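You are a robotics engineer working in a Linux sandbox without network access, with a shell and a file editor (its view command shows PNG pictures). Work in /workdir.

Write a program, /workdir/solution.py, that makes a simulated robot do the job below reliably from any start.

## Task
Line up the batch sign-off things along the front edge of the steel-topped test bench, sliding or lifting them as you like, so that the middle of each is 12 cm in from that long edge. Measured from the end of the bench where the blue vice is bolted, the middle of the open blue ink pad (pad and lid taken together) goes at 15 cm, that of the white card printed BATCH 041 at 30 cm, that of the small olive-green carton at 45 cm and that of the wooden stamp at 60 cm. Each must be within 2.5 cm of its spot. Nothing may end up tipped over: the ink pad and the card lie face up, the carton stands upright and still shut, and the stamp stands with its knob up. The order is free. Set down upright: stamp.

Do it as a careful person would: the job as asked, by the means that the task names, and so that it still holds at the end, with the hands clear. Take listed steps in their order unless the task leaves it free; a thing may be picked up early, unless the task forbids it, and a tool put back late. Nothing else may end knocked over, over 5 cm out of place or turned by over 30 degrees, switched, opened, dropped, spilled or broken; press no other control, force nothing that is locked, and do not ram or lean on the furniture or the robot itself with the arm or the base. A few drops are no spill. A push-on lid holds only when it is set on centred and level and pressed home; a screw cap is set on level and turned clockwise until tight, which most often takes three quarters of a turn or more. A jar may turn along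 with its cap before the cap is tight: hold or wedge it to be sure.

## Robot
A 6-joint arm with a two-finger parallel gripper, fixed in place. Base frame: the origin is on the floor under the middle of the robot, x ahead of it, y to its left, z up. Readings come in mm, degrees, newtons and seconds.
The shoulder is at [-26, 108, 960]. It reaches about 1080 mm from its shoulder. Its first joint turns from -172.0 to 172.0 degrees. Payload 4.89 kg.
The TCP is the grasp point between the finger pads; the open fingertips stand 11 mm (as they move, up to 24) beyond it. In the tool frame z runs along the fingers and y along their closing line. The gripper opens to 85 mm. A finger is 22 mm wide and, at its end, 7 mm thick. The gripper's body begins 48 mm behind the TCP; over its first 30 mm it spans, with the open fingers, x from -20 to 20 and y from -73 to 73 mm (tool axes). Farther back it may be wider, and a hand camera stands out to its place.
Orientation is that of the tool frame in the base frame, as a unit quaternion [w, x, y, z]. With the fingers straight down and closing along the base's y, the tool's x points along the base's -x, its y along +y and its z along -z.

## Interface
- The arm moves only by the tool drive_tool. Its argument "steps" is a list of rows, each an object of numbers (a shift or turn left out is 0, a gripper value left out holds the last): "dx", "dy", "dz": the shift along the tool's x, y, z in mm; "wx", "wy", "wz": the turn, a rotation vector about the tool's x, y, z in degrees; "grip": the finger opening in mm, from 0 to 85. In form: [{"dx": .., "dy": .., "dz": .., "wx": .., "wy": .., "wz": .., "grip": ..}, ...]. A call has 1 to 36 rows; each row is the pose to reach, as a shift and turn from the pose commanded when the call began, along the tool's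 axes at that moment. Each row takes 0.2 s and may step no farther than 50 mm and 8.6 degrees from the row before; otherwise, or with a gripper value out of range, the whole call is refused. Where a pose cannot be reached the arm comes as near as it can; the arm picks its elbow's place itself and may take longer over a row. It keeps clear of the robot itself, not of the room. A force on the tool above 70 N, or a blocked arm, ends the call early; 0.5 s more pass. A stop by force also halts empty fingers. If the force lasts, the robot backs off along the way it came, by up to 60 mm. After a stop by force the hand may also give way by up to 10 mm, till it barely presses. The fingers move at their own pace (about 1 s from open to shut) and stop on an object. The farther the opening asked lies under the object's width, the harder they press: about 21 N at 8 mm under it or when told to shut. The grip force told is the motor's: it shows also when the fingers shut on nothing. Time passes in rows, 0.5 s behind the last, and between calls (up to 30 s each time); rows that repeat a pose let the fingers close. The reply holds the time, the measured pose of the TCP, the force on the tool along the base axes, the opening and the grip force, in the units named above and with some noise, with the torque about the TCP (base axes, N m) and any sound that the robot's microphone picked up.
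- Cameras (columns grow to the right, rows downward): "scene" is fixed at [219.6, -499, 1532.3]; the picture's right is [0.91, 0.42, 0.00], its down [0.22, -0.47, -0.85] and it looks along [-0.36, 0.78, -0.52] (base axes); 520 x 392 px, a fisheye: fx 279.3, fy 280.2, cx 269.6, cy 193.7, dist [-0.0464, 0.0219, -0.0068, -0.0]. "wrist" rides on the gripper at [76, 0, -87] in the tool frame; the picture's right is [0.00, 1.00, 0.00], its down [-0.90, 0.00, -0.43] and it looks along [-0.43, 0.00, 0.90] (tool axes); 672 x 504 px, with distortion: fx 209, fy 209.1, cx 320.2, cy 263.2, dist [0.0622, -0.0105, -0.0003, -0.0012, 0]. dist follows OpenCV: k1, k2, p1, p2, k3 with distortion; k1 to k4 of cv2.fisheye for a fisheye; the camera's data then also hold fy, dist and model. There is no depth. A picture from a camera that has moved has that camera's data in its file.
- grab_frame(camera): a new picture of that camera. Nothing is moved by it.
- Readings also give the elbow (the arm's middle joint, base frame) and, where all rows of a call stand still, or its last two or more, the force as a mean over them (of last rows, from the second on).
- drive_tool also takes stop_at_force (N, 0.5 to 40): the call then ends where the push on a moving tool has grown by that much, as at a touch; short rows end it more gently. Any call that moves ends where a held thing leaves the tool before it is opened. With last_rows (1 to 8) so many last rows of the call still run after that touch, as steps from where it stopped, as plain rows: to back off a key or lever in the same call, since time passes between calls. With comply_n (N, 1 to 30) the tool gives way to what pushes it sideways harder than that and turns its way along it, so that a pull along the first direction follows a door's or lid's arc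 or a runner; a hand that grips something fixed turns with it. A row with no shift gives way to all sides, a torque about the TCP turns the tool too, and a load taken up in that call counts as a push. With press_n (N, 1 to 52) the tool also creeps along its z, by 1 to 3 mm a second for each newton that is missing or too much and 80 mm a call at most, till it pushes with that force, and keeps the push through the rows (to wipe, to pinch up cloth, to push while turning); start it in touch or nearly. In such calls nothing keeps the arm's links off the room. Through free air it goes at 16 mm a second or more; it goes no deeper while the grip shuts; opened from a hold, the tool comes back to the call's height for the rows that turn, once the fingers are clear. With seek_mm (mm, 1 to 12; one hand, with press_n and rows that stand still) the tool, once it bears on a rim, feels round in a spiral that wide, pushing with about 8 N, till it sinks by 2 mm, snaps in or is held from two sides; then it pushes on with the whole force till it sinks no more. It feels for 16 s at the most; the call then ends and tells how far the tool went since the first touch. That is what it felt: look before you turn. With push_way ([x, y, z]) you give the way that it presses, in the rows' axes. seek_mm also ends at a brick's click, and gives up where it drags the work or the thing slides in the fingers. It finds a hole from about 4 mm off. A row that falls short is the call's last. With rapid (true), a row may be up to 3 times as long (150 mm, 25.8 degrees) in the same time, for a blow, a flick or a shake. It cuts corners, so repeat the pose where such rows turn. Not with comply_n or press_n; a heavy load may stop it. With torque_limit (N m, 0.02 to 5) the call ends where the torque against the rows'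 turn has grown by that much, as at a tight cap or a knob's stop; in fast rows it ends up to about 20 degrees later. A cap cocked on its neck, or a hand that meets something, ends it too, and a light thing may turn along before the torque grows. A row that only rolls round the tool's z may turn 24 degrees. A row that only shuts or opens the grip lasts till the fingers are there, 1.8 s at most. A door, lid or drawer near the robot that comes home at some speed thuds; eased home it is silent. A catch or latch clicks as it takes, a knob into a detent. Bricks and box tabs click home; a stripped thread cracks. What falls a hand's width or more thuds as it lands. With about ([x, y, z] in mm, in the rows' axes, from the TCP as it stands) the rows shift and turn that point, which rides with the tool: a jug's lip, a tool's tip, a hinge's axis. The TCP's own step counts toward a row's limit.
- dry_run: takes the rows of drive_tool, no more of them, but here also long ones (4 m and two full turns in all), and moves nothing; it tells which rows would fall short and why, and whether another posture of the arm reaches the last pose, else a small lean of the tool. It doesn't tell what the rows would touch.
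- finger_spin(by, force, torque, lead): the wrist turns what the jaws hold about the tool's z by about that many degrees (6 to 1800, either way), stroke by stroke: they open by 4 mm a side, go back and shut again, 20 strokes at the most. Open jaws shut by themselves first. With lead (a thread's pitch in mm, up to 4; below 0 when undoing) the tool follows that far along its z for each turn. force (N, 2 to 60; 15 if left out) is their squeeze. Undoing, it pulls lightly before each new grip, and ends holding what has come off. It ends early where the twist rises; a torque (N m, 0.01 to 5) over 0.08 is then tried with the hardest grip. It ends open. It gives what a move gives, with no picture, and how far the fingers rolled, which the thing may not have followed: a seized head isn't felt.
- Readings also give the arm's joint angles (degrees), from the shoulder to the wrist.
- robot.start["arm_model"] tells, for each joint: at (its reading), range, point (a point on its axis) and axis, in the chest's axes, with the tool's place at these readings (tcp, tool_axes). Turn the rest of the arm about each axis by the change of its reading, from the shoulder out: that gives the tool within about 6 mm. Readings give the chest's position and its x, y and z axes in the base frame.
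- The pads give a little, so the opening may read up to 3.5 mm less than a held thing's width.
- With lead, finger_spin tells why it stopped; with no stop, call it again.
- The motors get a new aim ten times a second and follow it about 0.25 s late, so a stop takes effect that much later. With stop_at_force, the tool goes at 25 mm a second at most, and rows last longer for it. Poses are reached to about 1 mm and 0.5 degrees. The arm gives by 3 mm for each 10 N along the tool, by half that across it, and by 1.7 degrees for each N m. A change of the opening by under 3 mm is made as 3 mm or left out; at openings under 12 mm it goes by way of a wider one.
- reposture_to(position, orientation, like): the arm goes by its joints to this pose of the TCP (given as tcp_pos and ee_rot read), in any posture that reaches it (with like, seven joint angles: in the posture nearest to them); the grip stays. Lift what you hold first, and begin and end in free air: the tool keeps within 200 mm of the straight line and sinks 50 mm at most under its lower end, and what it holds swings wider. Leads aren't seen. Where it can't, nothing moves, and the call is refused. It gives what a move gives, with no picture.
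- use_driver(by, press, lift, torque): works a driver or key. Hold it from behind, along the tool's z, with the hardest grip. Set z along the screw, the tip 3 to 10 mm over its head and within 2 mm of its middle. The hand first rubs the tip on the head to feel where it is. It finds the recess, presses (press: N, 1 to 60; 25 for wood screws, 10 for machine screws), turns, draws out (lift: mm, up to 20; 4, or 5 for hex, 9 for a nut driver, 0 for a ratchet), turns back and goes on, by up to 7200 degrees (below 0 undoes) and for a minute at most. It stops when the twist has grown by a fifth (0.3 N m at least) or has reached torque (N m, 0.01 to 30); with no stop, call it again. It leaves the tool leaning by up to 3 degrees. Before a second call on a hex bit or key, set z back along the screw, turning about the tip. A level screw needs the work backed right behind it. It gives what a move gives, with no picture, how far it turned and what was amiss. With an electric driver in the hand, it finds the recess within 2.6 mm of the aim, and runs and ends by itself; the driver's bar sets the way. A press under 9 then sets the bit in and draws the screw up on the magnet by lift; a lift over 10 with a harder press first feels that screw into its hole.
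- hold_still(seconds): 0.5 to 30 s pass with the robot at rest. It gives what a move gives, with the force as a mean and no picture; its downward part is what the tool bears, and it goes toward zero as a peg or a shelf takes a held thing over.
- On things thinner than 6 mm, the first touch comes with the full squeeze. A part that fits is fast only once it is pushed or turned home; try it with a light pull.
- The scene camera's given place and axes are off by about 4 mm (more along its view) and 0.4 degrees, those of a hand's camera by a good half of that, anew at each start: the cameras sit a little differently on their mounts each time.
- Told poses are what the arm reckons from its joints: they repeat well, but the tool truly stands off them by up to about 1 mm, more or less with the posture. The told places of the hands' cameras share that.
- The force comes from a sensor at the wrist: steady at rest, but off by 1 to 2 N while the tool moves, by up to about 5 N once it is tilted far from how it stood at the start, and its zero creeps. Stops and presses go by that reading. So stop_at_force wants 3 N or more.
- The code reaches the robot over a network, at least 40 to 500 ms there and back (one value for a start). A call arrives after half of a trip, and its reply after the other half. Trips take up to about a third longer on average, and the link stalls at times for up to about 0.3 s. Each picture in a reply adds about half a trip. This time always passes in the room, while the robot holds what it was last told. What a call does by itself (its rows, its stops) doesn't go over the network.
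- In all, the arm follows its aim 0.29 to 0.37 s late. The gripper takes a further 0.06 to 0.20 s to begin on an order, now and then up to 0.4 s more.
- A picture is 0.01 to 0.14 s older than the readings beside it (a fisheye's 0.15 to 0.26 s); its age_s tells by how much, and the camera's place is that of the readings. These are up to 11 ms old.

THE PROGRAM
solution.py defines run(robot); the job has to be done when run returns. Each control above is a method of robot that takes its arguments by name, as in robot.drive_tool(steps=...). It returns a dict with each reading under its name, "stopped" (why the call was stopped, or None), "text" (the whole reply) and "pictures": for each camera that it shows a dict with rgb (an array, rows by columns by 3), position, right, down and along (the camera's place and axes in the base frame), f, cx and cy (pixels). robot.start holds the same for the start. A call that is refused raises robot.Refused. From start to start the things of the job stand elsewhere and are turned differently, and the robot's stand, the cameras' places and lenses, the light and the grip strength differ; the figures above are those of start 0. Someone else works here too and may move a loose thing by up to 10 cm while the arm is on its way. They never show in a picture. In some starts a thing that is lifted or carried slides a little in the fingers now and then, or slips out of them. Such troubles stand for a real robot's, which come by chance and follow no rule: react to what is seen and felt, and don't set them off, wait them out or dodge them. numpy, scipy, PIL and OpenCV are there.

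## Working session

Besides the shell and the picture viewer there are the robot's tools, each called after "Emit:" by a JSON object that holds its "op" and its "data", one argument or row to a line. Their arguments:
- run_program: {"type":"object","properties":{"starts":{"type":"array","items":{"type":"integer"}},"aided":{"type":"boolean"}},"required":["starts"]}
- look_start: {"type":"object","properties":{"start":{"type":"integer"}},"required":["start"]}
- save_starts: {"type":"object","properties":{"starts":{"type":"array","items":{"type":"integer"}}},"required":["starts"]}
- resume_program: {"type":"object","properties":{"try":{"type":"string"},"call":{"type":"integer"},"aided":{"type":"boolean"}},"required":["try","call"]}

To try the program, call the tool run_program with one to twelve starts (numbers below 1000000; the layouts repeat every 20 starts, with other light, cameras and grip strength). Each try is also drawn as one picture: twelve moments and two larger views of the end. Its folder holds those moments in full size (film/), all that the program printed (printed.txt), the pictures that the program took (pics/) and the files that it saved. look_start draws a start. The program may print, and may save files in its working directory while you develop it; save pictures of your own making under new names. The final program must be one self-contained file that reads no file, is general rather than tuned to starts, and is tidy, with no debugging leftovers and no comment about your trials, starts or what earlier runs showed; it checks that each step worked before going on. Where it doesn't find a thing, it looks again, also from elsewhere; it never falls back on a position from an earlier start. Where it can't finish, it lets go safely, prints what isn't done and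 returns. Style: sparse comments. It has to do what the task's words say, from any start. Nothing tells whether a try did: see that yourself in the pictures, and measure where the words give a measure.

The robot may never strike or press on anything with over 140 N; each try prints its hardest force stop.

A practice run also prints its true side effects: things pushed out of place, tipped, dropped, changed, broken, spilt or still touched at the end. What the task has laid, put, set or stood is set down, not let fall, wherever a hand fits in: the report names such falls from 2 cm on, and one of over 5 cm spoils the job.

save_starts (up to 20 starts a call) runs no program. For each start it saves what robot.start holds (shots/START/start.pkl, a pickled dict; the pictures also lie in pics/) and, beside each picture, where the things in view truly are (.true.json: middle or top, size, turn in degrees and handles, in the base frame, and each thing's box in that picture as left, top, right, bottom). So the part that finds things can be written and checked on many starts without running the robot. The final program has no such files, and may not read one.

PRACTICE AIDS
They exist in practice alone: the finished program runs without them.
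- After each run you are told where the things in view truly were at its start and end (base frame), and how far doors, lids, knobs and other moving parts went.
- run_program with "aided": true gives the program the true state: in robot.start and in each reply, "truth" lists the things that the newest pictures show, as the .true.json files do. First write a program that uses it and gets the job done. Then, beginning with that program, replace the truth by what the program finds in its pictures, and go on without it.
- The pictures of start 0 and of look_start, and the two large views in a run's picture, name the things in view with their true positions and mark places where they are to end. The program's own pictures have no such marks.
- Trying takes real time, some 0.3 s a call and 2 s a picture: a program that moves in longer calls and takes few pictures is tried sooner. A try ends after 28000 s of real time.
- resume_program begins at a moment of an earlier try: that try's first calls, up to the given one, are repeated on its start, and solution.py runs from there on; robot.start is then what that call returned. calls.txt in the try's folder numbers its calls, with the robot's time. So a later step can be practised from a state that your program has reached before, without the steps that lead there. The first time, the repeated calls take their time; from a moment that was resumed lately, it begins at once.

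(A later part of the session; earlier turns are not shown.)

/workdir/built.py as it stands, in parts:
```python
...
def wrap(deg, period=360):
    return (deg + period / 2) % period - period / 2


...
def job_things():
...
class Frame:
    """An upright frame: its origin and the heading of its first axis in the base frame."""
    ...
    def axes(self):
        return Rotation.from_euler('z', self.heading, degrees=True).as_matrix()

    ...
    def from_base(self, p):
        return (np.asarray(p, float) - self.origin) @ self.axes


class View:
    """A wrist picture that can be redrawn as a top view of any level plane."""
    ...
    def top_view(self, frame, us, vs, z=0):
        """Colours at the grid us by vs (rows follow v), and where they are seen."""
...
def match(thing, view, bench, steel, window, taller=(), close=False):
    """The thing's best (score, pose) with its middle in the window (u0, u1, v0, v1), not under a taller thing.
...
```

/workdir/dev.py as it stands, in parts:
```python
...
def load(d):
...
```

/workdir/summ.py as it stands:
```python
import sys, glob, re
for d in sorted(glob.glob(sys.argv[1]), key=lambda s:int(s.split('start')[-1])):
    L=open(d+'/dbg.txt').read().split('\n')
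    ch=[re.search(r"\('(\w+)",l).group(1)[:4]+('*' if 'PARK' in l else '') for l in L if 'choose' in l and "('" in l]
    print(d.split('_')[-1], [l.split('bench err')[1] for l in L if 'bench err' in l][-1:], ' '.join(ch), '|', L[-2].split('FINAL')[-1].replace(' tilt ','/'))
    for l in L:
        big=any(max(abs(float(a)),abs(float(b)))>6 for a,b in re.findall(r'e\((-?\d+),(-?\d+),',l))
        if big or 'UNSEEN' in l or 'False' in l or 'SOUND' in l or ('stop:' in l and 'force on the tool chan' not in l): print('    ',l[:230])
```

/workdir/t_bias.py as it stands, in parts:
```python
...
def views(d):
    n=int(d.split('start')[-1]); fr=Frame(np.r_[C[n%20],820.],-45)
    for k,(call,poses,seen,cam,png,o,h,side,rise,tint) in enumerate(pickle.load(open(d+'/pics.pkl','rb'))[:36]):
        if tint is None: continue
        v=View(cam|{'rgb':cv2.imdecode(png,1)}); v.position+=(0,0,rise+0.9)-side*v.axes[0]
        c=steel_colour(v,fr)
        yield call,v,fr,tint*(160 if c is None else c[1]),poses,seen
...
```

Emit:
{"op": "run_program", "data": {
  "starts": [24,26,37],
  "aided": true
}}

```text
start 24: the program ran to its end; ended at 352 s after 136 calls; force stops 0; side effects: none; picture: runs/014_start24/film.png
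truly, at the start (base frame, mm): ink pad middle [782.0, 229.0, 828.0], turned -110.0 degrees; front of the test bench top [884.0, 106.0, 820.0], turned -135.0 degrees; batch card middle [556.0, 476.0, 821.0], turned -115.0 degrees; small carton middle [672.0, 375.0, 861.0], turned -105.0 degrees; rubber stamp middle [849.0, 91.0, 859.0], turned -95.0 degrees; vice crank middle [484.0, 753.0, 914.0], turned to 0.0 degrees (shut 0.0, open 2520.0)
truly, at the end (base frame, mm): ink pad middle [383.0, 587.0, 828.0], turned -135.0 degrees; front of the test bench top [884.0, 106.0, 820.0], turned -135.0 degrees; batch card middle [493.0, 484.0, 821.0], turned -114.0 degrees; small carton middle [593.0, 380.0, 861.0], turned -135.0 degrees; rubber stamp middle [701.0, 272.0, 859.0], turned -42.0 degrees; vice crank middle [484.0, 753.0, 914.0], turned to 0.0 degrees (shut 0.0, open 2520.0); vice jaw middle [573.0, 842.0, 874.0], slid to 0.0 (shut 0.0, open 28.0); small carton flap middle [593.0, 380.0, 904.0], turned to -0.0 degrees (shut 0.0, open 100.0); bench scale middle [711.0, 732.0, 829.0], turned -45.0 degrees; rejected valve middle [770.0, 567.0, 831.0], turned -46.0 degrees; rejected valve middle [779.0, 540.0, 831.0], turned -43.0 degrees; reject tray middle [790.0, 542.0, 840.0], turned -142.0 degrees; top bench drawer middle [557.0, 570.0, 615.0], slid to 0.0 (shut 0.0, open 380.0)
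truly, parts that move: vice crank turns from 0 (shut) to 2520 (open) degrees: 0 at the start, 0 to 0 on the way, 0 at the end; small carton flap turns from 0 (shut) to 100 (open) degrees: -0 at the start, -0 to -0 on the way, -0 at the end; bench scale tare button slides from 0 (shut) to 2 (open) mm: -0 at the start, -0 to -0 on the way, -0 at the end; vice jaw slides from 0 (shut) to 28 (open) mm: 0 at the start, 0 to 0 on the way, 0 at the end; tally button slides from 0 (shut) to 4 (open) mm: -0 at the start, -0 to -0 on the way, -0 at the end; tally zero button slides from 0 (shut) to 4 (open) mm: -0 at the start, -0 to -0 on the way, -0 at the end; top bench drawer slides from 0 (shut) to 380 (open) mm: 0 at the start, 0 to 0 on the way, 0 at the end; gauge lifting knob slides from 0 (shut) to 40 (open) mm: -0 at the start, -0 to -0 on the way, -0 at the end
The ink pad is in place, 2 mm from its spot.
The batch card is in place, 3 mm from its spot.
The carton is in place, 5 mm from its spot.
The stamp is in place, 0 mm from its spot.

start 26: the program ran to its end; ended at 305 s after 139 calls; force stops 0; side effects: stamp tipped; picture: runs/014_start26/film.png
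truly, at the start (base frame, mm): ink pad middle [745.0, 231.0, 828.0], turned -110.0 degrees; front of the test bench top [919.0, 142.0, 820.0], turned -135.0 degrees; batch card middle [587.0, 481.0, 821.0], turned -115.0 degrees; small carton middle [635.0, 345.0, 861.0], turned -105.0 degrees; rubber stamp middle [855.0, 50.0, 859.0], turned -95.0 degrees
truly, at the end (base frame, mm): ink pad middle [418.0, 626.0, 828.0], turned -135.0 degrees; front of the test bench top [919.0, 142.0, 820.0], turned -135.0 degrees; batch card middle [519.0, 516.0, 821.0], turned -132.0 degrees; small carton middle [629.0, 410.0, 861.0], turned -134.0 degrees; rubber stamp middle [789.0, 326.0, 836.0], turned -58.0 degrees; dust cap middle [1055.0, 328.0, 889.0], turned -135.0 degrees; dust cap middle [1021.0, 362.0, 889.0], turned -135.0 degrees; capped sample valve middle [1055.0, 328.0, 862.0], turned -135.0 degrees; tally button middle [1172.0, 242.0, 880.0], slid to -0.0 (shut 0.0, open 4.0); tally zero button middle [1191.0, 223.0, 880.0], slid to -0.0 (shut 0.0, open 4.0); capped sample valve middle [1021.0, 362.0, 862.0], turned -135.0 degrees; dust cap middle [987.0, 396.0, 889.0], turned -135.0 degrees; sample valve middle [1120.0, 325.0, 862.0], turned -135.0 degrees; capped sample valve middle [987.0, 396.0, 862.0], turned -135.0 degrees; sample valve middle [1086.0, 359.0, 862.0], turned -135.0 degrees; gauge lifting knob middle [1280.0, 163.0, 1030.0], slid to -0.0 (shut 0.0, open 40.0)
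truly, parts that move: small carton flap turns from 0 (shut) to 100 (open) degrees: -0 at the start, -0 to -0 on the way, -0 at the end; vice crank turns from 0 (shut) to 2520 (open) degrees: 0 at the start, 0 to 0 on the way, 0 at the end; bench scale tare button slides from 0 (shut) to 2 (open) mm: -0 at the start, -0 to -0 on the way, -0 at the end; vice jaw slides from 0 (shut) to 28 (open) mm: 0 at the start, 0 to 0 on the way, 0 at the end; tally button slides from 0 (shut) to 4 (open) mm: -0 at the start, -0 to -0 on the way, -0 at the end; tally zero button slides from 0 (shut) to 4 (open) mm: -0 at the start, -0 to -0 on the way, -0 at the end; gauge lifting knob slides from 0 (shut) to 40 (open) mm: -0 at the start, -0 to -0 on the way, -0 at the end; top bench drawer slides from 0 (shut) to 380 (open) mm: 0 at the start, 0 to 0 on the way, 0 at the end
The ink pad is in place, 2 mm from its spot.
The batch card is in place, 7 mm from its spot.
The carton is in place, 1 mm from its spot.
Not done: the stamp was not seen standing right on the bench.

start 37: the program ran to its end; ended at 294 s after 138 calls; force stops 0; side effects: none; picture: runs/014_start37/film.png
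truly, at the start (base frame, mm): ink pad middle [792.0, 226.0, 828.0], turned -110.0 degrees; front of the test bench top [919.0, 71.0, 820.0], turned -135.0 degrees; batch card middle [606.0, 415.0, 821.0], turned -115.0 degrees; small carton middle [729.0, 383.0, 861.0], turned -105.0 degrees; rubber stamp middle [745.0, 91.0, 859.0], turned -95.0 degrees; small carton flap middle [729.0, 383.0, 904.0], turned to -0.0 degrees (shut 0.0, open 100.0)
truly, at the end (base frame, mm): ink pad middle [417.0, 555.0, 828.0], turned -135.0 degrees; front of the test bench top [919.0, 71.0, 820.0], turned -135.0 degrees; batch card middle [524.0, 450.0, 821.0], turned -134.0 degrees; small carton middle [628.0, 343.0, 861.0], turned -135.0 degrees; rubber stamp middle [733.0, 237.0, 859.0], turned -45.0 degrees; vice crank middle [520.0, 718.0, 914.0], turned to 0.0 degrees (shut 0.0, open 2520.0); vice jaw middle [609.0, 807.0, 874.0], slid to 0.0 (shut 0.0, open 28.0); small carton flap middle [628.0, 344.0, 904.0], turned to -0.0 degrees (shut 0.0, open 100.0); bench scale middle [746.0, 697.0, 829.0], turned -45.0 degrees; rejected valve middle [800.0, 495.0, 831.0], turned -37.0 degrees; reject tray middle [810.0, 499.0, 840.0], turned -135.0 degrees; top bench drawer middle [592.0, 534.0, 615.0], slid to 0.0 (shut 0.0, open 380.0)
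truly, parts that move: small carton flap turns from 0 (shut) to 100 (open) degrees: -0 at the start, -0 to -0 on the way, -0 at the end; vice crank turns from 0 (shut) to 2520 (open) degrees: 0 at the start, 0 to 0 on the way, 0 at the end; bench scale tare button slides from 0 (shut) to 2 (open) mm: -0 at the start, -0 to -0 on the way, -0 at the end; vice jaw slides from 0 (shut) to 28 (open) mm: 0 at the start, 0 to 0 on the way, 0 at the end; top bench drawer slides from 0 (shut) to 380 (open) mm: 0 at the start, 0 to 0 on the way, 0 at the end
The ink pad is in place, 0 mm from its spot.
The batch card is in place, 4 mm from its spot.
The carton is in place, 1 mm from its spot.
The stamp is in place, 3 mm from its spot.
```

```bash
cd /workdir && python3 summ.py 'runs/014_*' | cut -c1-220; grep -n -A16 "choose.*stamp" runs/014_start26/dbg.txt | cut -c1-240; tail -32 runs/014_start26/states.txt | cut -c1-150 | head -22
```

```text
start24 [' [ 3.7 -1.  -1.2] -0.07 side 0.7 rise 4.3'] batc* ink batc batc cart stam |  ink pad 7/0 | batch card 6/0 | carton 2/0 | stamp 4/0 pics 36 cpu 10
      70  184.3     stop: stopped in row 7: the held thing left the too [634.0, 556.0, 842.6] [-0.2, 0.2, -0.8] 58.8
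start26 [' [ 3.2 -5.3 -1.3] -0.12 side -1.8 rise -4.4'] batc* ink batc cart stam |  ink pad 4/0 | batch card 9/0 | carton 8/0 | stamp 56/89 pics 42 cpu 11
     108  254.3     stop: stopped in row 25: the held thing left the to [733.6, 304.8, 895.3] [0.8, -0.6, 0.5] 20.8
     139  304.6 survey ink pad [148 120  90] e(-2,-4,-0) | batch card [296 115   2] e(-3,-3,-1) | carton [450 119   0] e(-2,-2,-1) | stamp UNSEEN [ 600  121 -180] e(-24,-54,13)
start37 [' [ 2.5 -2.6 -1.3] 0.0 side -3.7 rise -2.6'] batc* batc* ink ink batc cart stam |  ink pad 4/0 | batch card 3/0 | carton 4/0 | stamp 4/0 pics 36 cpu 11
      25   56.0 approach False batch card [323 169  19] e(-1,0,-0)
      55  120.4     stop: stopped in row 6: the held thing left the too [704.9, 264.2, 851.8] [-0.5, -0.5, -0.2] 62.8
36: 98  228.3 choose 0.2s ('stamp', 180, 56, [[866, 23, -230], [816, 103, -215], [600, 120, -180]]) None
37-102  237.3 approach True stamp [865  27 127] e(-2,0,-3)
38-106  246.3 take True 64.5 31.2 34.8 [0.1, -0.3, 0.8]
39-107  248.3   TRUE stamp [869.  19. -50.   1.   0.] -> [869.  21. -48.   2.  11.]
40-108  254.3     stop: stopped in row 25: the held thing left the to [733.6, 304.8, 895.3] [0.8, -0.6, 0.5] 20.8
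41-108  254.3   TRUE stamp [869.  21. -48.   2.  11.] -> [629. 173. -13.  83.  -1.]
42-109  256.0   TRUE stamp [629. 173. -13.  83.  -1.] -> [628. 168. -13.  89.  -1.]
43-139  304.6 survey ink pad [148 120  90] e(-2,-4,-0) | batch card [296 115   2] e(-3,-3,-1) | carton [450 119   0] e(-2,-2,-1) | stamp UNSEEN [ 600  121 -180] e(-24,-54,13)
44-139  304.6 choose 0.0s None None
45-139  304.6 FINAL ink pad 4 tilt 0 | batch card 9 tilt 0 | carton 8 tilt 0 | stamp 56 tilt 89 pics 42 cpu 11
90 212.5 10 [453.4 114.4  76.9] [0.0, -0.7, 0.0] 48.0 31.4  []
91 214.7 10 [453.5 114.6  64.5] [0.8, 0.2, 1.3] 48.0 31.5 stopped in row 7: the force on the tool  []
92 216.1 1 [453.5 114.5  64.6] [0.1, 0.2, 0.4] 70.8 0.1  []
93 218.4 7 [453.6 114.5 128.4] [0.1, 0.4, -0.3] 70.8 0.0  []
94 222.4 16 [453.1 169.8 198.9] [0.3, -0.3, -0.1] 70.8 0.0  []
95 223.9 1 [453.1 169.8 198.9] [0.2, -0.4, -0.1] 85.2 0.1  []
97 228.3 15 [869.6  72.5 199.9] [0.3, 0.2, 0.3] 85.2 0.0  []
99 234.3 23 [870.1  16.2 129. ] [0.3, 0.4, 0.5] 85.2 0.0  []
101 237.3 8 [870.1  16.2 100.5] [0.1, -0.1, 1.0] 85.2 0.1  []
103 239.2 1 [870.1  16.2 100.6] [0.0, -0.3, 0.9] 56.4 0.0  []
104 240.9 4 [868.2  19.8 100.8] [0.2, 0.0, 0.3] 56.4 0.1  []
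105 244.0 10 [868.   19.7  63. ] [0.2, -0.2, 0.9] 56.4 0.0  []
106 246.3 1 [868.   19.8  63.2] [0.1, -0.3, 0.8] 31.2 34.8  []
107 248.3 6 [868.1  19.9  74.8] [0.0, -0.2, -0.5] 30.4 34.3  []
108 254.3 25 [603.7 114.1  75.3] [0.8, -0.6, 0.5] 20.8 0.0 stopped in row 25: the held thing left t []
109 256.0 1 [603.7 114.1  75.3] [0.7, -0.7, 0.3] 56.8 0.0  []
110 258.0 6 [603.6 114.1 128.9] [0.4, -0.1, -0.2] 56.8 0.1  []
111 262.1 16 [603.6 170.4 198.5] [0.1, -0.5, 0.0] 56.8 0.1  []
112 263.8 1 [603.7 170.3 198.6] [0.0, -0.7, 0.4] 85.2 0.1  []
114 266.6 7 [714.7 179.7 168.5] [-0.2, 0.1, 0.6] 85.2 0.0  []
116 269.8 10 [493.6 180.9 170.1] [0.7, -0.4, 0.7] 85.2 0.1  []
118 272.5 7 [604.1 239.1 198.1] [-0.2, 0.0, 0.0] 85.2 0.1  []
```

View /workdir/runs/014_start26/film.png

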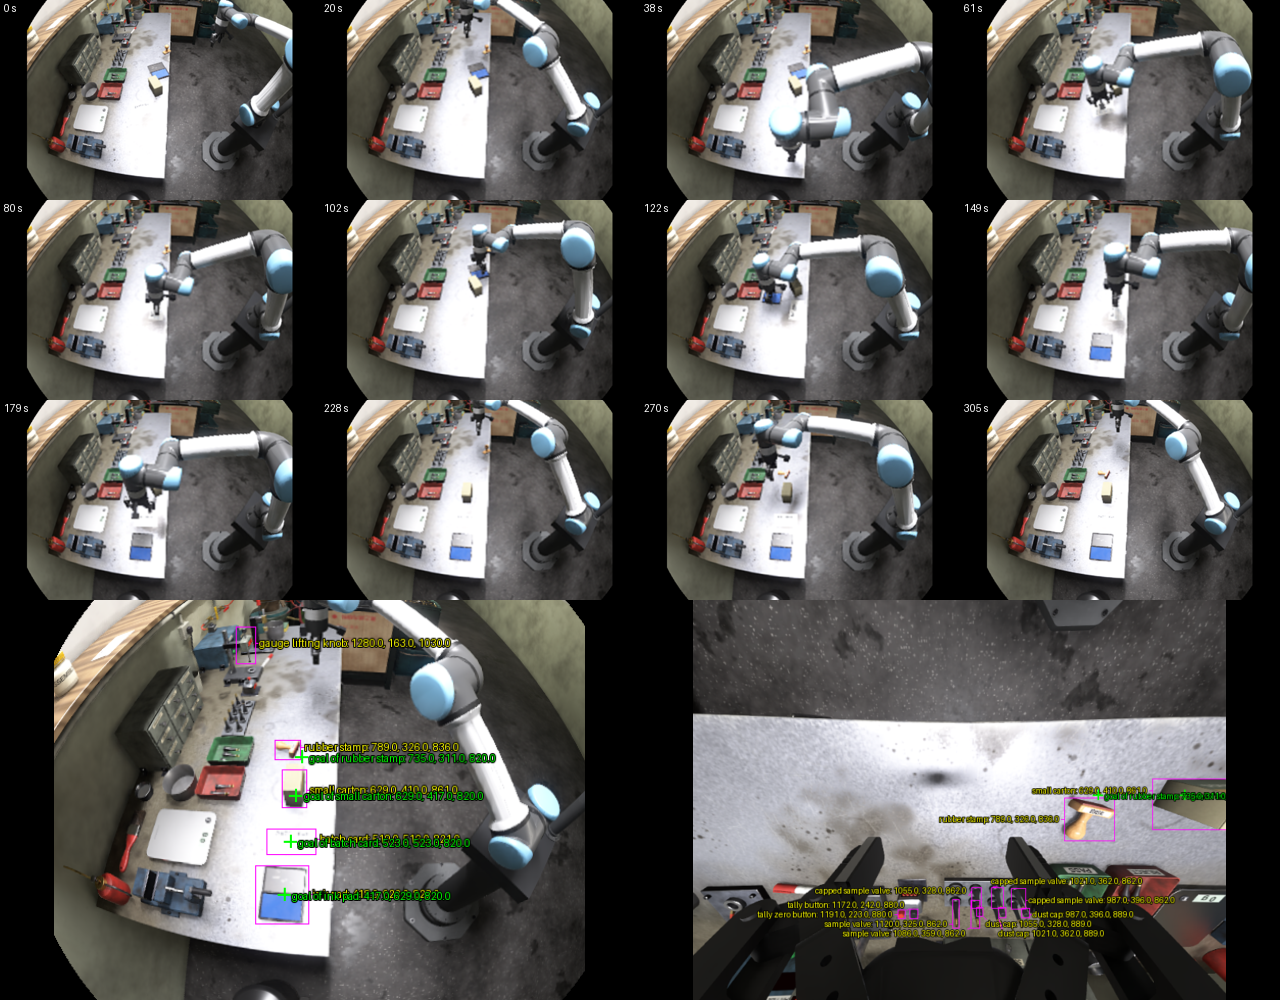

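```bash
cd /workdir && ls; ls runs | sed 's/_start.*//' | uniq -c | tr '\n' ' '; grep -h -B2 -A3 "held thing left" runs/*/dbg.txt | grep -B2 -A3 -E "held thing.* 2[0-9]\.[0-9]$" | grep -E "stamp|held" | cut -c1-170 | head -60
```

```text
bias.pkl
build.sh
built.py
dbg.sh
debug_tail.py
dev.py
exp_tail.py
match.pkl
mont.py
pics
runs
shots
solution.py
src
start0
summ.py
t_bias.py
t_cal.py
t_low.py
t_match.py
t_plan.py
t_plan2.py
t_zoom.py
test_manip.py
tmp.py
view
      1 002       1 003       1 004      12 005       1 006      10 007       3 008       2 009       3 010       1 011      10 012       8 013       3 014  92  203.5   TRUE stamp [818.  67. -50.   1.   0.] -> [818.  67. -51.   1.  12.]
 93  207.7     stop: stopped in row 18: the held thing left the to [708.5, 264.9, 897.1] [0.2, 0.3, -0.2] 21.5
 93  207.7   TRUE stamp [818.  67. -51.   1.  12.] -> [646. 107. -26.   0.   0.]
100  221.0 survey ink pad [151 121  90] e(0,4,-0) | batch card [296 122   1] e(-2,1,1) | carton [448 122   0] e(1,2,0) | stamp [643 109 154] e(1,2,0)
100  221.0 choose 0.1s ('stamp', 180, 56, [[643, 109, -206], [600, 120, -180]]) None
 92  224.2   TRUE stamp [784.  47. -50.   0.   0.] -> [783.  48. -50.   0.  11.]
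 93  226.2     stop: stopped in row 6: the held thing left the too [800.1, 200.0, 895.4] [-0.3, -0.2, -1.3] 21.5
 93  226.2   TRUE stamp [783.  48. -50.   0.  11.] -> [769.  57. -48.   0.   0.]
102  243.4 survey ink pad [151 120  90] e(-0,-0,-0) | batch card [299 122   0] e(-1,-0,0) | carton [450 119   0] e(-0,0,0) | stamp [765  60 132] e(-1,-0,0)
102  243.4 choose 0.2s ('stamp', 0, 56, [[765, 60, 132], [645, 110, 162], [600, 120, 180]]) None
 38   84.1   TRUE stamp [991.  95. -33.   1.   0.] -> [991.  96. -32.   1.  11.]
 39   85.7     stop: stopped in row 6: the held thing left the too [913.0, 16.3, 896.1] [-0.2, -0.7, 0.2] 21.8
 39   85.7   TRUE stamp [991.  96. -32.   1.  11.] -> [979.  92. -28.   0.   0.]
 46   97.4 approach True stamp [967  94 155] e(-7,3,3)
303  608.0   TRUE stamp [989.  96. -63.   1.   0.] -> [987.  98. -64.   1.  12.]
304  610.9     stop: stopped in row 12: the held thing left the to [846.7, 62.0, 894.7] [-0.7, -0.1, 0.4] 21.5
304  610.9   TRUE stamp [987.  98. -64.   1.  12.] -> [900.  74. -41.   0.   0.]
311  622.0 approach True stamp [889  79 144] e(-7,4,5)
 67  145.6   TRUE stamp [962.  87. -56.   0.   0.] -> [962.  87. -56.   0.  12.]
 68  148.6     stop: stopped in row 11: the held thing left the to [864.5, 102.5, 894.2] [0.6, -0.1, -0.8] 20.8
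 68  148.6   TRUE stamp [962.  87. -56.   0.  12.] -> [887.  63. -51.   4.   0.]
 69  150.3   TRUE stamp [887.  63. -51.   4.   0.] -> [889.  64. -51.   0.   0.]
 75  160.0 approach True stamp [885  67 135] e(-1,-0,6)
108  287.2     stop: stopped in row 6: the held thing left the too [489.1, 484.2, 846.5] [0.2, -0.1, -0.2] 23.5
117  306.8 survey ink pad [150 119  90] e(-0,1,0) | batch card [301 122   0] e(0,1,1) | carton [507 173  30] e(1,1,-0) | stamp [833  98 130] e(1,1,0)
187  436.5   TRUE stamp [870.  20. -50.   0.   0.] -> [869.  19. -50.   1.  11.]
188  440.1     stop: stopped in row 15: the held thing left the to [811.3, 213.2, 894.5] [0.4, -0.4, -0.1] 22.0
188  440.1   TRUE stamp [869.  19. -50.   1.  11.] -> [774. 101. -26.   0.   0.]
195  453.6 survey ink pad [146 118  90] e(-4,-2,-0) | batch card [302 116   2] e(-2,-3,-0) | carton [450 118   1] e(-0,-3,-0) | stamp [770 103 155] e(-0,-5,1)
195  453.6 choose 0.2s ('stamp', 180, 56, [[770, 103, -205], [600, 120, -180]]) None
107  248.3   TRUE stamp [869.  19. -50.   1.   0.] -> [869.  21. -48.   2.  11.]
108  254.3     stop: stopped in row 25: the held thing left the to [733.6, 304.8, 895.3] [0.8, -0.6, 0.5] 20.8
108  254.3   TRUE stamp [869.  21. -48.   2.  11.] -> [629. 173. -13.  83.  -1.]
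109  256.0   TRUE stamp [629. 173. -13.  83.  -1.] -> [628. 168. -13.  89.  -1.]
139  304.6 survey ink pad [148 120  90] e(-2,-4,-0) | batch card [296 115   2] e(-3,-3,-1) | carton [450 119   0] e(-2,-2,-1) | stamp UNSEEN [ 600  121 -180] e(-24,-54,13
```

```bash
cd /workdir && cat exp_tail.py | head -80; cat t_low.py | head -40; grep -h -A12 '"rubber stamp"' shots/0/pics/*scene.true.json | head -30
```

```text
def line_up(self):
    self.find_bench()
    for thing in self.things:
        if not thing.seen:
            self.look_for(thing)
    self.feel_height()
    card = self.things[1]; arm = self.arm
    for step, press, gap in ((8,7,56),(4,7,56),(8,14,56),(8,4,56),(8,7,24),(14,7,56),(8,25,56)):
      for goal in ((280,100,0),(300,200,20)):
        card.seen = False
        self.look_for(card)
        hold = Hold(0, 2 + fingertip(gap), gap, gap)
        move = Move(card, hold, np.array([card.pose, goal], float))
        if self.approach(move):
            hands = hold.hand(move.path)
            arm.grip(hold.opening)
            arm.follow([[*hands[0, :2], arm.pose()[2], hands[0, 2]]])
            arm.follow([[*hands[0, :2], hold.height - 6, hands[0, 2]]], step=6, stop_at_force=4)
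            arm.drive([{}] * 6, press_n=press)
            z = arm.pose()[2]
            arm.follow([[*hand[:2], z, hand[2]] for hand in hands[1:]], step=step, turn=step*3/8, press_n=press)
            end = arm.pose().round(1); f = arm.state['wrist_force']
            self.withdraw()
            card.seen = False; card.pose = np.array(goal, float); self.look_for(card)
            open('exp.txt','a').write(f'{step} {press} {gap} {goal} hand {end[:4]} {f} card {(card.pose-goal).round()}\n')
Job.line_up = line_up
from t_bias import *
for d in sorted(sum((glob.glob(g) for g in sys.argv[1].split(',')),[])):
    last=None
    for call,v,fr,steel,poses,seen in views(d):
        eye=fr.from_base(v.position); tcp=eye+fr.axes.T@(v.axes.T@np.array([0,-0.9*-76+0.43*-87*-1,0]))*0
        if eye[2]<205:
            t=min(job_things(),key=lambda t:np.hypot(*(poses[t.name][:2]-eye[:2]-0)) if t.width and np.hypot(*(poses[t.name][:2]-eye[:2]))>60 else 1e9)
            p=poses[t.name]; o=[]
            for vv in (last,v):
                s,q=match(t,vv,fr,steel,np.repeat(p[:2],2)+(-20,20,-20,20),close=vv is v)
                o.append('%.2f '%s+('' if q is None else '(%.1f %.1f %.0f)'%((q-p[:3])[:2]@unit(p[2]),(q-p[:3])[:2]@unit(p[2]+90),wrap(q[2]-p[2],t.period))))
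            print(d[-7:],t.name,int(eye[2]),*o)
        last=v
{"time_s": 0.0, "things": [{"name": "ink pad", "centre": [756.0, 262.0, 828.0], "size": [110.0, 144.0, 16.0], "yaw": -110.0, "tilt": 0, "foot_top_z": [820.0, 836.0], "box": [462, 266, 504, 317]}, {"name": "front of the test bench", "top": [884.0, 106.0, 820.0], "size": [220.0, 1600.0], "yaw": -135.0}, {"name": "batch card", "centre": [563.0, 535.0, 821.0], "size": [127.0, 76.0, 2.0], "yaw": -115.0, "tilt": 0, "foot_top_z": [820.0, 822.0], "box": [426, 227, 450, 250]}, {"name": "small carton", "centre": [667.0, 410.0, 861.0], "size": [50.0, 90.0, 83.0], "yaw": -105.0, "tilt": 0, "foot_top_z": [820.0, 903.0], "box": [450, 238, 479, 273]}, {"name": "rubber stamp", "centre": [795.0, 91.0, 859.0], "size": [62.0, 32.0, 78.0], "yaw": -95.0, "tilt": 0, "foot_top_z": [820.0, 898.0], "handles": [[795.0, 91.0, 881.0]], "box": [488, 310, 511, 339]}, {"name": "small carton flap", "centre": [668.0, 411.0, 904.0], "moves": "turns", "axis": [-0.97, 0.26, 0.0], "pivot": [674.0, 434.0, 904.0], "now": -0.0, "shut_open": [0.0, 100.0], "box": [458, 237, 480, 256]}, {"name": "vice crank", "centre": [484.0, 753.0, 914.0], "handles": [[470.0, 739.0, 933.0]], "moves": "turns", "axis": [0.71, 0.71, 0.0], "pivot": [502.0, 771.0, 888.0], "now": 0.0, "shut_open": [0.0, 2520.0], "box": [421, 188, 430, 200]}]}
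```

```bash
cd /workdir && cat > t_lie.py <<'E'
import pickle, sys, numpy as np, cv2
from built import *
P=pickle.load(open(sys.argv[1]+'/pics.pkl','rb'))
tiles=[]
for n,T,names,cam,png,o,h,side,rise,tint in P:
    if n<int(sys.argv[2]) or T['stamp'] is None: continue
    cam=dict(cam); cam['rgb']=cv2.imdecode(png,1)
    v=View(cam); v.position+=(0,0,rise)-side*v.axes[0]
    f=Frame(o,h); c=T['stamp'][:2]
    us=np.arange(-70,70,.35)+c[0]; vs=np.arange(70,-70,-.35)+c[1]
    rgb,seen=v.top_view(f,us,vs,20)
    im=np.uint8(rgb*(.5+.5*seen[...,None]))
    cv2.putText(im,'%d %s'%(n,(f.from_base(v.position)-[*c,0]).round()),(2,14),0,.45,(255,0,0))
    tiles.append(im)
tiles=tiles[:6]
while len(tiles)%3: tiles.append(tiles[0]*0)
cv2.imwrite('view/lie.png',np.vstack([np.hstack(tiles[i:i+3]) for i in range(0,len(tiles),3)])[...,::-1])
E
python3 t_lie.py runs/014_start26 110
```

```text
(no output)
```

View /workdir/view/lie.png

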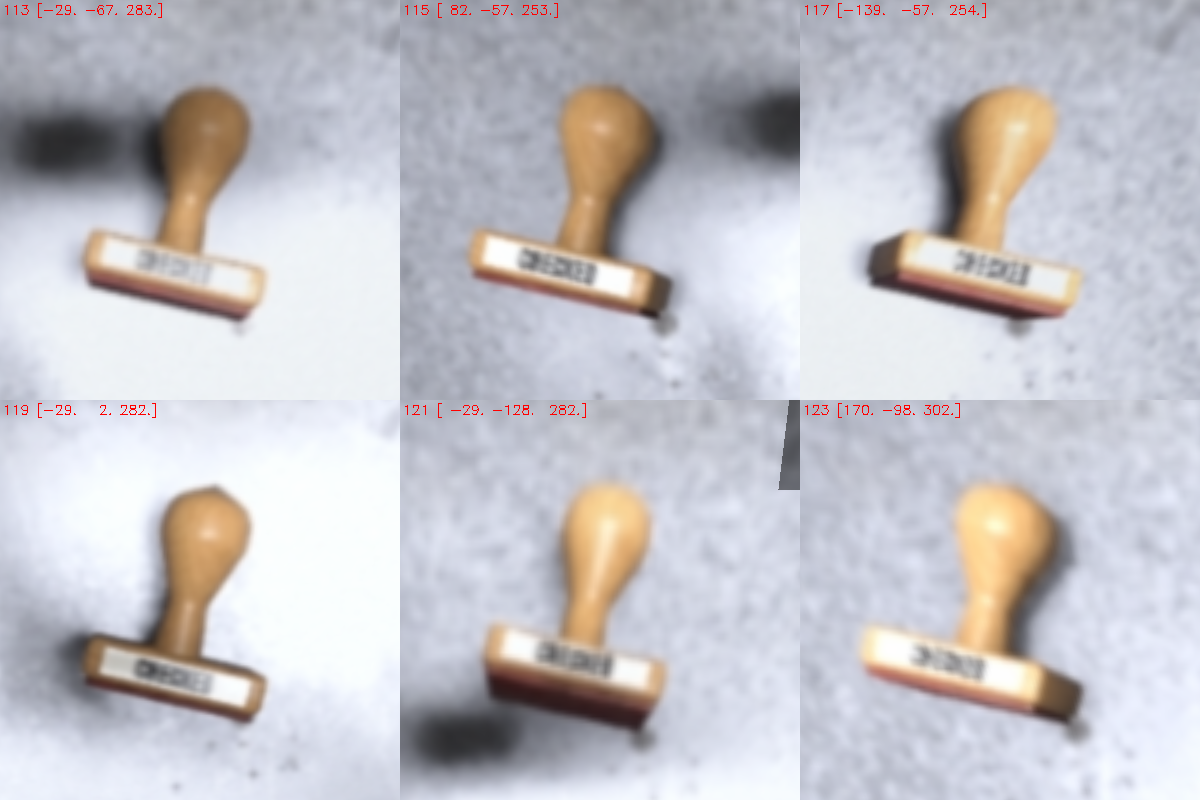

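```bash
cd /workdir && for f in $(grep -l -E "held thing.* 2[012]\.[0-9]$" runs/*/dbg.txt); do d=$(dirname $f); for n in $(grep -E "held thing.*(89[0-9]\.[0-9])\].* 2[012]\.[0-9]$" $f | awk '{print $1}'); do echo "== $d $n"; grep -E "choose|TRUE stamp" $f | awk -v n=$n '$1<=n+2 && $1>=n-12' | cut -c1-160; [ -f $d/states.txt ] && awk -v n=$n '$1>=n-1 && $1<=n+1' $d/states.txt | cut -c1-100; done; done; ls runs/010_*; cat runs/010_*/printed.txt | head
```

```text
== runs/007_start1 93
 85  189.4 choose 0.2s ('stamp', 0, 56, [[814, 69, 130], [634, 109, 160], [600, 120, 180]]) None
 92  203.5   TRUE stamp [818.  67. -50.   1.   0.] -> [818.  67. -51.   1.  12.]
 93  207.7   TRUE stamp [818.  67. -51.   1.  12.] -> [646. 107. -26.   0.   0.]
== runs/007_start10 93
 85  208.0 choose 0.2s ('stamp', 0, 56, [[781, 50, 130], [691, 110, 160], [600, 120, 180]]) None
 92  224.2   TRUE stamp [784.  47. -50.   0.   0.] -> [783.  48. -50.   0.  11.]
 93  226.2   TRUE stamp [783.  48. -50.   0.  11.] -> [769.  57. -48.   0.   0.]
== runs/010_start1 39
 38   84.1   TRUE stamp [991.  95. -33.   1.   0.] -> [991.  96. -32.   1.  11.]
 39   85.7   TRUE stamp [991.  96. -32.   1.  11.] -> [979.  92. -28.   0.   0.]
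38 84.1 6 [986.9  98.4  75.4] [-0.4, -0.1, -0.6] 30.7 25.2  []
39 85.7 17 [933.9  87.2  76.1] [-0.2, -0.7, 0.2] 21.8 0.0 stopped in row 6: the held thing left th [
40 87.3 1 [933.7  87.3  76.1] [-0.1, -0.4, 0.5] 55.9 0.0  []
== runs/010_start1 304
303  608.0   TRUE stamp [989.  96. -63.   1.   0.] -> [987.  98. -64.   1.  12.]
304  610.9   TRUE stamp [987.  98. -64.   1.  12.] -> [900.  74. -41.   0.   0.]
303 608.0 6 [985.3 104.2  75.1] [-0.3, -0.5, -0.7] 30.7 25.2  []
304 610.9 17 [854.7  72.6  74.7] [-0.7, -0.1, 0.4] 21.5 0.1 stopped in row 12: the held thing left t
305 612.4 1 [854.7  72.8  74.8] [-0.2, -0.4, 0.0] 56.2 0.0  []
== runs/010_start9 68
 67  145.6   TRUE stamp [962.  87. -56.   0.   0.] -> [962.  87. -56.   0.  12.]
 68  148.6   TRUE stamp [962.  87. -56.   0.  12.] -> [887.  63. -51.   4.   0.]
 69  150.3   TRUE stamp [887.  63. -51.   4.   0.] -> [889.  64. -51.   0.   0.]
67 145.6 6 [960.   90.2  74.3] [-0.3, 0.2, -1.6] 30.8 30.4  []
68 148.6 15 [838.6  64.3  74.2] [0.6, -0.1, -0.8] 20.8 0.0 stopped in row 11: the held thing left t 
69 150.3 1 [838.8  64.3  74.2] [0.6, 0.1, -0.7] 55.6 0.0  []
== runs/013_start26 188
177  416.0 choose 0.2s ('stamp', 180, 56, [[866, 23, -230], [816, 103, -215], [600, 120, -180]]) None
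187  436.5   TRUE stamp [870.  20. -50.   0.   0.] -> [869.  19. -50.   1.  11.]
188  440.1   TRUE stamp [869.  19. -50.   1.  11.] -> [774. 101. -26.   0.   0.]
187 436.5 6 [868.8  19.7  74.3] [0.7, -0.3, -0.6] 31.2 35.2  []
188 440.1 25 [723.4 104.3  74.5] [0.4, -0.4, -0.1] 22.0 0.0 stopped in row 15: the held thing left t
189 441.8 1 [723.6 104.2  74.2] [-0.1, -0.3, 0.4] 56.0 0.1  []
== runs/014_start26 108
 98  228.3 choose 0.2s ('stamp', 180, 56, [[866, 23, -230], [816, 103, -215], [600, 120, -180]]) None
107  248.3   TRUE stamp [869.  19. -50.   1.   0.] -> [869.  21. -48.   2.  11.]
108  254.3   TRUE stamp [869.  21. -48.   2.  11.] -> [629. 173. -13.  83.  -1.]
109  256.0   TRUE stamp [629. 173. -13.  83.  -1.] -> [628. 168. -13.  89.  -1.]
107 248.3 6 [868.1  19.9  74.8] [0.0, -0.2, -0.5] 30.4 34.3  []
108 254.3 25 [603.7 114.1  75.3] [0.8, -0.6, 0.5] 20.8 0.0 stopped in row 25: the held thing left t 
109 256.0 1 [603.7 114.1  75.3] [0.7, -0.7, 0.3] 56.8 0.0  []
runs/010_start1:
calls.txt
dbg.txt
film
film.png
pics
pics.pkl
printed.txt
solution.py
states.txt

runs/010_start10:
calls.txt
dbg.txt
film
film.png
pics
pics.pkl
printed.txt
solution.py
states.txt

runs/010_start9:
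calls.txt
dbg.txt
film
film.png
pics
pics.pkl
printed.txt
solution.py
states.txt
Not done: the ink pad is 497 mm from its spot.
Not done: the batch card is 99 mm from its spot.
Not done: the carton is 76 mm from its spot.
Not done: the stamp is 381 mm from its spot.
Not done: the ink pad is 555 mm from its spot.
Not done: the batch card is 87 mm from its spot.
Not done: the carton is 78 mm from its spot.
Not done: the stamp is 208 mm from its spot.
Not done: the ink pad is 519 mm from its spot.
Not done: the batch card is 75 mm from its spot.
```

```bash
cd /workdir && for s in 24 26 37; do echo == $s; grep -E "batch card|stop" runs/014_start$s/dbg.txt | grep -v survey | grep -v FINAL| cut -c1-170 | head -22; done; awk '$1>=22 && $1<=32 || $1>=66 && $1<=72' runs/014_start24/states.txt | cut -c1-120
```

```text
== 24
 13   37.1     stop: stopped in row 20: the force on the tool chan [313.8, 561.7, 843.5] [-0.3, -0.5, 1.4] 30.5
 19   50.3 choose 0.5s ('batch card', 0, 56, [[353, 163, 20], [363, 223, 80], [373, 233, 80]]) PARK for ink pad
 24   64.8 approach True batch card [353 163  20] e(1,1,0)
 27   74.4     stop: stopped in row 21: the force on the tool chan [557.7, 476.8, 841.8] [0.1, 0.0, 1.1] 56.5
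 27   74.4   TRUE batch card [356. 160.  20.   0.   0.] -> [386. 205.  23.   6.  -1.]
 28   77.1   TRUE batch card [386. 205.  23.   6.  -1.] -> [385. 206.  23.  13.  -2.]
 29   82.8   TRUE batch card [385. 206.  23.  13.  -2.] -> [368. 247.  53.  13.  -2.]
 30   88.1   TRUE batch card [368. 247.  53.  13.  -2.] -> [354. 280.  79.  13.  -2.]
 31   90.5   TRUE batch card [354. 280.  79.  13.  -2.] -> [354. 281.  78.   0.   0.]
 51  141.1     stop: stopped in row 5: the force on the tool chang [359.0, 613.9, 847.6] [-0.1, 0.1, -0.2] 72.8
 61  160.8 choose 0.1s ('batch card', 0, 56, [[350, 284, 78], [350, 184, 93], [310, 134, 18], [300, 120, 0]]) None
 65  171.6 approach True batch card [350 285  78] e(0,2,-0)
 68  179.5     stop: stopped in row 11: the force on the tool chan [640.8, 565.2, 842.1] [0.1, 0.0, 0.7] 56.5
 70  184.3     stop: stopped in row 7: the held thing left the too [634.0, 556.0, 842.6] [-0.2, 0.2, -0.8] 58.8
 70  184.3   TRUE batch card [353. 282.  78.   0.   0.] -> [352. 269.  80.   0.   0.]
 81  209.0 choose 0.1s ('batch card', 0, 24, [[349, 271, 80], [349, 191, 80], [300, 120, 0]]) None
 85  219.8 approach True batch card [349 271  81] e(0,1,1)
 88  227.8     stop: stopped in row 10: the force on the tool chan [631.4, 557.0, 846.4] [0.0, 0.4, 0.4] 24.0
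 90  237.9   TRUE batch card [353. 269.  80.   0.   0.] -> [342. 172.  64.   0.   0.]
 91  245.4   TRUE batch card [342. 172.  64.   0.   0.] -> [306. 121.  21.   0.   0.]
111  292.6     stop: stopped in row 7: the force on the tool chang [595.8, 377.6, 884.9] [0.2, -0.1, 0.2] 48.8
129  335.6     stop: stopped in row 8: the force on the tool chang [701.3, 271.5, 883.2] [-0.1, -0.1, 0.0] 31.2
== 26
 14   34.9     stop: stopped in row 10: the force on the tool chan [344.4, 595.1, 843.4] [0.3, -0.4, 1.3] 30.4
 22   49.3 choose 0.6s ('batch card', 0, 56, [[371, 138, 20], [351, 88, 95], [361, 68, 95], [371, 58, 95]]) PARK for ink pad
 26   59.0 approach True batch card [371 141  20] e(-1,-0,0)
 29   65.6     stop: stopped in row 11: the force on the tool chan [586.1, 482.3, 842.0] [0.4, -0.1, 1.7] 56.4
 31   74.5   TRUE batch card [375. 135.  20.   0.   0.] -> [363. 105.  62.   0.   0.]
 32   80.4   TRUE batch card [363. 105.  62.   0.   0.] -> [373.  56.  87.   0.   0.]
 53  129.9     stop: stopped in row 7: the force on the tool chang [391.6, 647.4, 840.8] [0.8, -0.1, 0.8] 76.0
 61  144.1 choose 0.1s ('batch card', 0, 56, [[371, 57, 88], [361, 67, 88], [300, 120, 0]]) None
 65  153.3 approach True batch card [369  59  88] e(-1,-1,-0)
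 68  160.2     stop: stopped in row 11: the force on the tool chan [527.0, 425.8, 842.0] [-0.2, 0.0, 1.6] 56.0
 70  168.5   TRUE batch card [373.  55.  88.   0.   0.] -> [339.  85.  47.   0.   0.]
 71  174.3   TRUE batch card [339.  85.  47.   0.   0.] -> [303. 112.   3.   0.   0.]
 91  214.7     stop: stopped in row 7: the force on the tool chang [627.7, 411.3, 884.5] [0.8, 0.2, 1.3] 48.0
108  254.3     stop: stopped in row 25: the held thing left the to [733.6, 304.8, 895.3] [0.8, -0.6, 0.5] 20.8
== 37
 12   28.9     stop: stopped in row 10: the force on the tool chan [346.1, 526.9, 843.4] [0.0, -0.2, 0.9] 30.4
 18   40.6 choose 0.5s ('batch card', 0, 56, [[383, 155, 20], [343, 195, 65], [343, 225, 80], [343, 235, 80]]) PARK for ink pad
 21   49.7   TRUE batch card [385. 152.  20.   0.   0.] -> [326. 166.  19.   0.   0.]
 25   56.0 approach False batch card [323 169  19] e(-1,0,-0)
 25   56.0 choose 0.5s ('batch card', 0, 56, [[323, 169, 19], [343, 219, 79], [343, 229, 79]]) PARK for ink pad
 29   65.1 approach True batch card [324 170  19] e(0,1,-0)
 32   71.8     stop: stopped in row 11: the force on the tool chan [574.7, 468.0, 841.9] [-0.2, -0.5, 0.9] 56.6
 34   82.2   TRUE batch card [326. 166.  19.   0.   0.] -> [347. 224.  78.   0.   0.]
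 55  120.4     stop: stopped in row 6: the held thing left the too [704.9, 264.2, 851.8] [-0.5, -0.5, -0.2] 62.8
 75  162.3     stop: stopped in row 7: the force on the tool chang [393.6, 579.3, 840.3] [-0.4, 0.2, 0.7] 76.0
 83  175.7 choose 0.1s ('batch card', 0, 56, [[346, 227, 77], [300, 120, 0]]) None
 87  184.4 approach True batch card [345 228  78] e(1,0,-0)
 90  190.8     stop: stopped in row 11: the force on the tool chan [631.0, 493.5, 842.1] [-0.1, -0.5, 0.7] 56.2
 92  198.2   TRUE batch card [346. 225.  78.   0.   0.] -> [324. 173.  38.   0.   0.]
 93  203.3   TRUE batch card [324. 173.  38.   0.   0.] -> [303. 119.   1.   0.   0.]
113  243.3     stop: stopped in row 7: the force on the tool chang [628.5, 342.7, 884.6] [-0.3, 0.1, 0.3] 47.6
131  279.6     stop: stopped in row 7: the force on the tool chang [734.4, 236.6, 883.4] [-0.1, -0.4, 0.4] 31.2
22 60.2 13 [357.3 217.3 198.9] [-0.2, -0.3, -0.3] 85.2 0.0  []
24 64.8 13 [356.5 161.1 128.8] [-0.1, 0.1, 0.3] 85.2 0.1  []
25 66.7 1 [356.5 161.1 128.7] [0.0, 0.2, -0.1] 56.0 0.0  []
26 68.5 4 [357.9 161.4 128.8] [0.0, 0.2, -0.2] 56.0 0.1  []
27 74.4 22 [357.  161.6  21.8] [0.1, 0.0, 1.1] 56.5 0.0 stopped in row 21: the force on the tool []
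28 77.1 8 [356.9 162.6  19.9] [-1.7, 0.4, 12.9] 60.5 4.2  []
29 82.8 19 [363.5 195.7  19.6] [-2.4, -2.8, 13.2] 60.5 3.4  []
30 88.1 18 [375.9 231.1  19.5] [-6.0, -1.0, 13.7] 60.5 5.8  []
31 90.5 7 [376.5 231.9  26.4] [-0.1, -0.3, -0.7] 63.5 0.1  []
32 93.4 9 [376.7 231.8 129.3] [-0.3, 0.0, -1.2] 63.5 0.1  []
66 174.2 1 [354.5 285.7  64.1] [0.2, -0.1, -0.2] 56.5 0.1  []
67 176.2 4 [354.3 283.   64. ] [0.4, 0.6, -0.4] 56.5 0.2  []
68 179.5 12 [353.3 282.8  22.1] [0.1, 0.0, 0.7] 56.5 0.0 stopped in row 11: the force on the tool []
69 182.1 8 [353.1 283.6  21.1] [-2.5, -1.5, 14.2] 59.2 3.8  []
70 184.3 25 [355.  271.5  22.6] [-0.2, 0.2, -0.8] 58.8 0.0 stopped in row 7: the held thing left th []
71 187.0 7 [354.8 271.2  34.6] [0.1, 0.0, -1.3] 64.8 0.0  []
72 189.9 8 [354.8 271.2 129.2] [0.0, 0.0, -1.1] 64.8 0.0  []
```

```bash
cd /workdir && cat t_bias.py | head -30; cat > t_card.py <<'E'
from t_bias import *
tiles=[]
for d in sorted(sum((glob.glob(g) for g in sys.argv[1].split(',')),[])):
    for call,v,fr,steel,poses,seen in views(d):
        eye=fr.from_base(v.position); t=job_things()[1]; p=poses[t.name]
        if eye[2]<float(sys.argv[2]) and np.hypot(*(p[:2]-eye[:2]))<130:
            s,q=match(t,v,fr,steel,np.repeat(p[:2],2)+(-20,20,-20,20),close=True)
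            print(d[-11:],call,int(eye[2]),'%.2f'%s,None if q is None else np.r_[q[:2]-p[:2],wrap(q[2]-p[2])].round(1))
            us=np.arange(-100,100,.8)+p[0]; vs=np.arange(100,-100,-.8)+p[1]
            rgb,sn=v.top_view(fr,us,vs,2); im=np.uint8(rgb*(.5+.5*sn[...,None]))
            cv2.putText(im,'%s %d %.2f'%(d[-7:],call,s),(2,14),0,.45,(255,0,0)); tiles.append(im)
tiles=tiles[:20]
while len(tiles)%5: tiles.append(tiles[0]*0)
cv2.imwrite('view/card.png',np.vstack([np.hstack(tiles[i:i+5]) for i in range(0,len(tiles),5)])[...,::-1])
E
python3 t_card.py 'runs/014_*' 170
```

```text
import pickle, glob, sys, re
from multiprocessing import Pool
from built import *
C={0:(191,615),1:(191,615),4:(191,615),8:(191,615),19:(191,615),2:(191,686),14:(191,686),3:(262,686),13:(262,686),16:(262,686),5:(262,615),6:(226,651),7:(226,651),9:(226,651),10:(226,651),11:(297,651),12:(226,580),17:(226,580),15:(156,650),18:(226,721)}
TN={'ink pad':'ink pad','batch card':'batch card','carton':'small carton','stamp':'rubber stamp'}
def views(d):
    n=int(d.split('start')[-1]); fr=Frame(np.r_[C[n%20],820.],-45)
    for k,(call,poses,seen,cam,png,o,h,side,rise,tint) in enumerate(pickle.load(open(d+'/pics.pkl','rb'))[:36]):
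        if tint is None: continue
        v=View(cam|{'rgb':cv2.imdecode(png,1)}); v.position+=(0,0,rise+0.9)-side*v.axes[0]
        c=steel_colour(v,fr)
        yield call,v,fr,tint*(160 if c is None else c[1]),poses,seen
def one(a):
    d,which=a; out=[]
    for call,v,fr,steel,poses,seen in views(d):
        eye=fr.from_base(v.position)
        for t in job_things():
            p=poses[t.name]
            if t.name not in which or p is None or TN[t.name] not in seen: continue
            rad=p[:2]-eye[:2]; sl=np.hypot(*rad)/(eye[2]-t.looks[0][1])
            if sl>t.slant*1.3: continue
            s,q=match(t,v,fr,steel,np.repeat(p[:2],2)+(-25,25,-25,25))
            e=(np.nan,)*3 if q is None else ((q[:2]-p[:2])@rad/np.hypot(*rad), np.hypot(*(q-p[:3])[:2]), wrap(q[2]-p[2],t.period))
            out.append((t.name,d,call,eye[2],sl,s,*e))
    return out
if __name__=='__main__':
    which=sys.argv[2].split(',')
    with Pool() as p: R=sum(p.map(one,[(d,which) for g in sys.argv[1].split(',') for d in glob.glob(g)]),[])
    pickle.dump(R,open('bias.pkl','wb'))
    for t in job_things():
014_start24 65 156 0.66 [ 0.1  1.6 -0.2]
014_start24 85 156 0.67 [0.6 1.2 0.5]
014_start26 26 147 0.53 [-1.3 -0.2 -0.2]
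014_start26 65 147 0.77 [-0.7 -1.5 -0.5]
014_start37 22 149 0.88 [-1.1  1.4 -0.2]
014_start37 29 149 0.91 [0.  1.2 0. ]
014_start37 87 148 0.89 [ 0.5  0.  -0.1]
```

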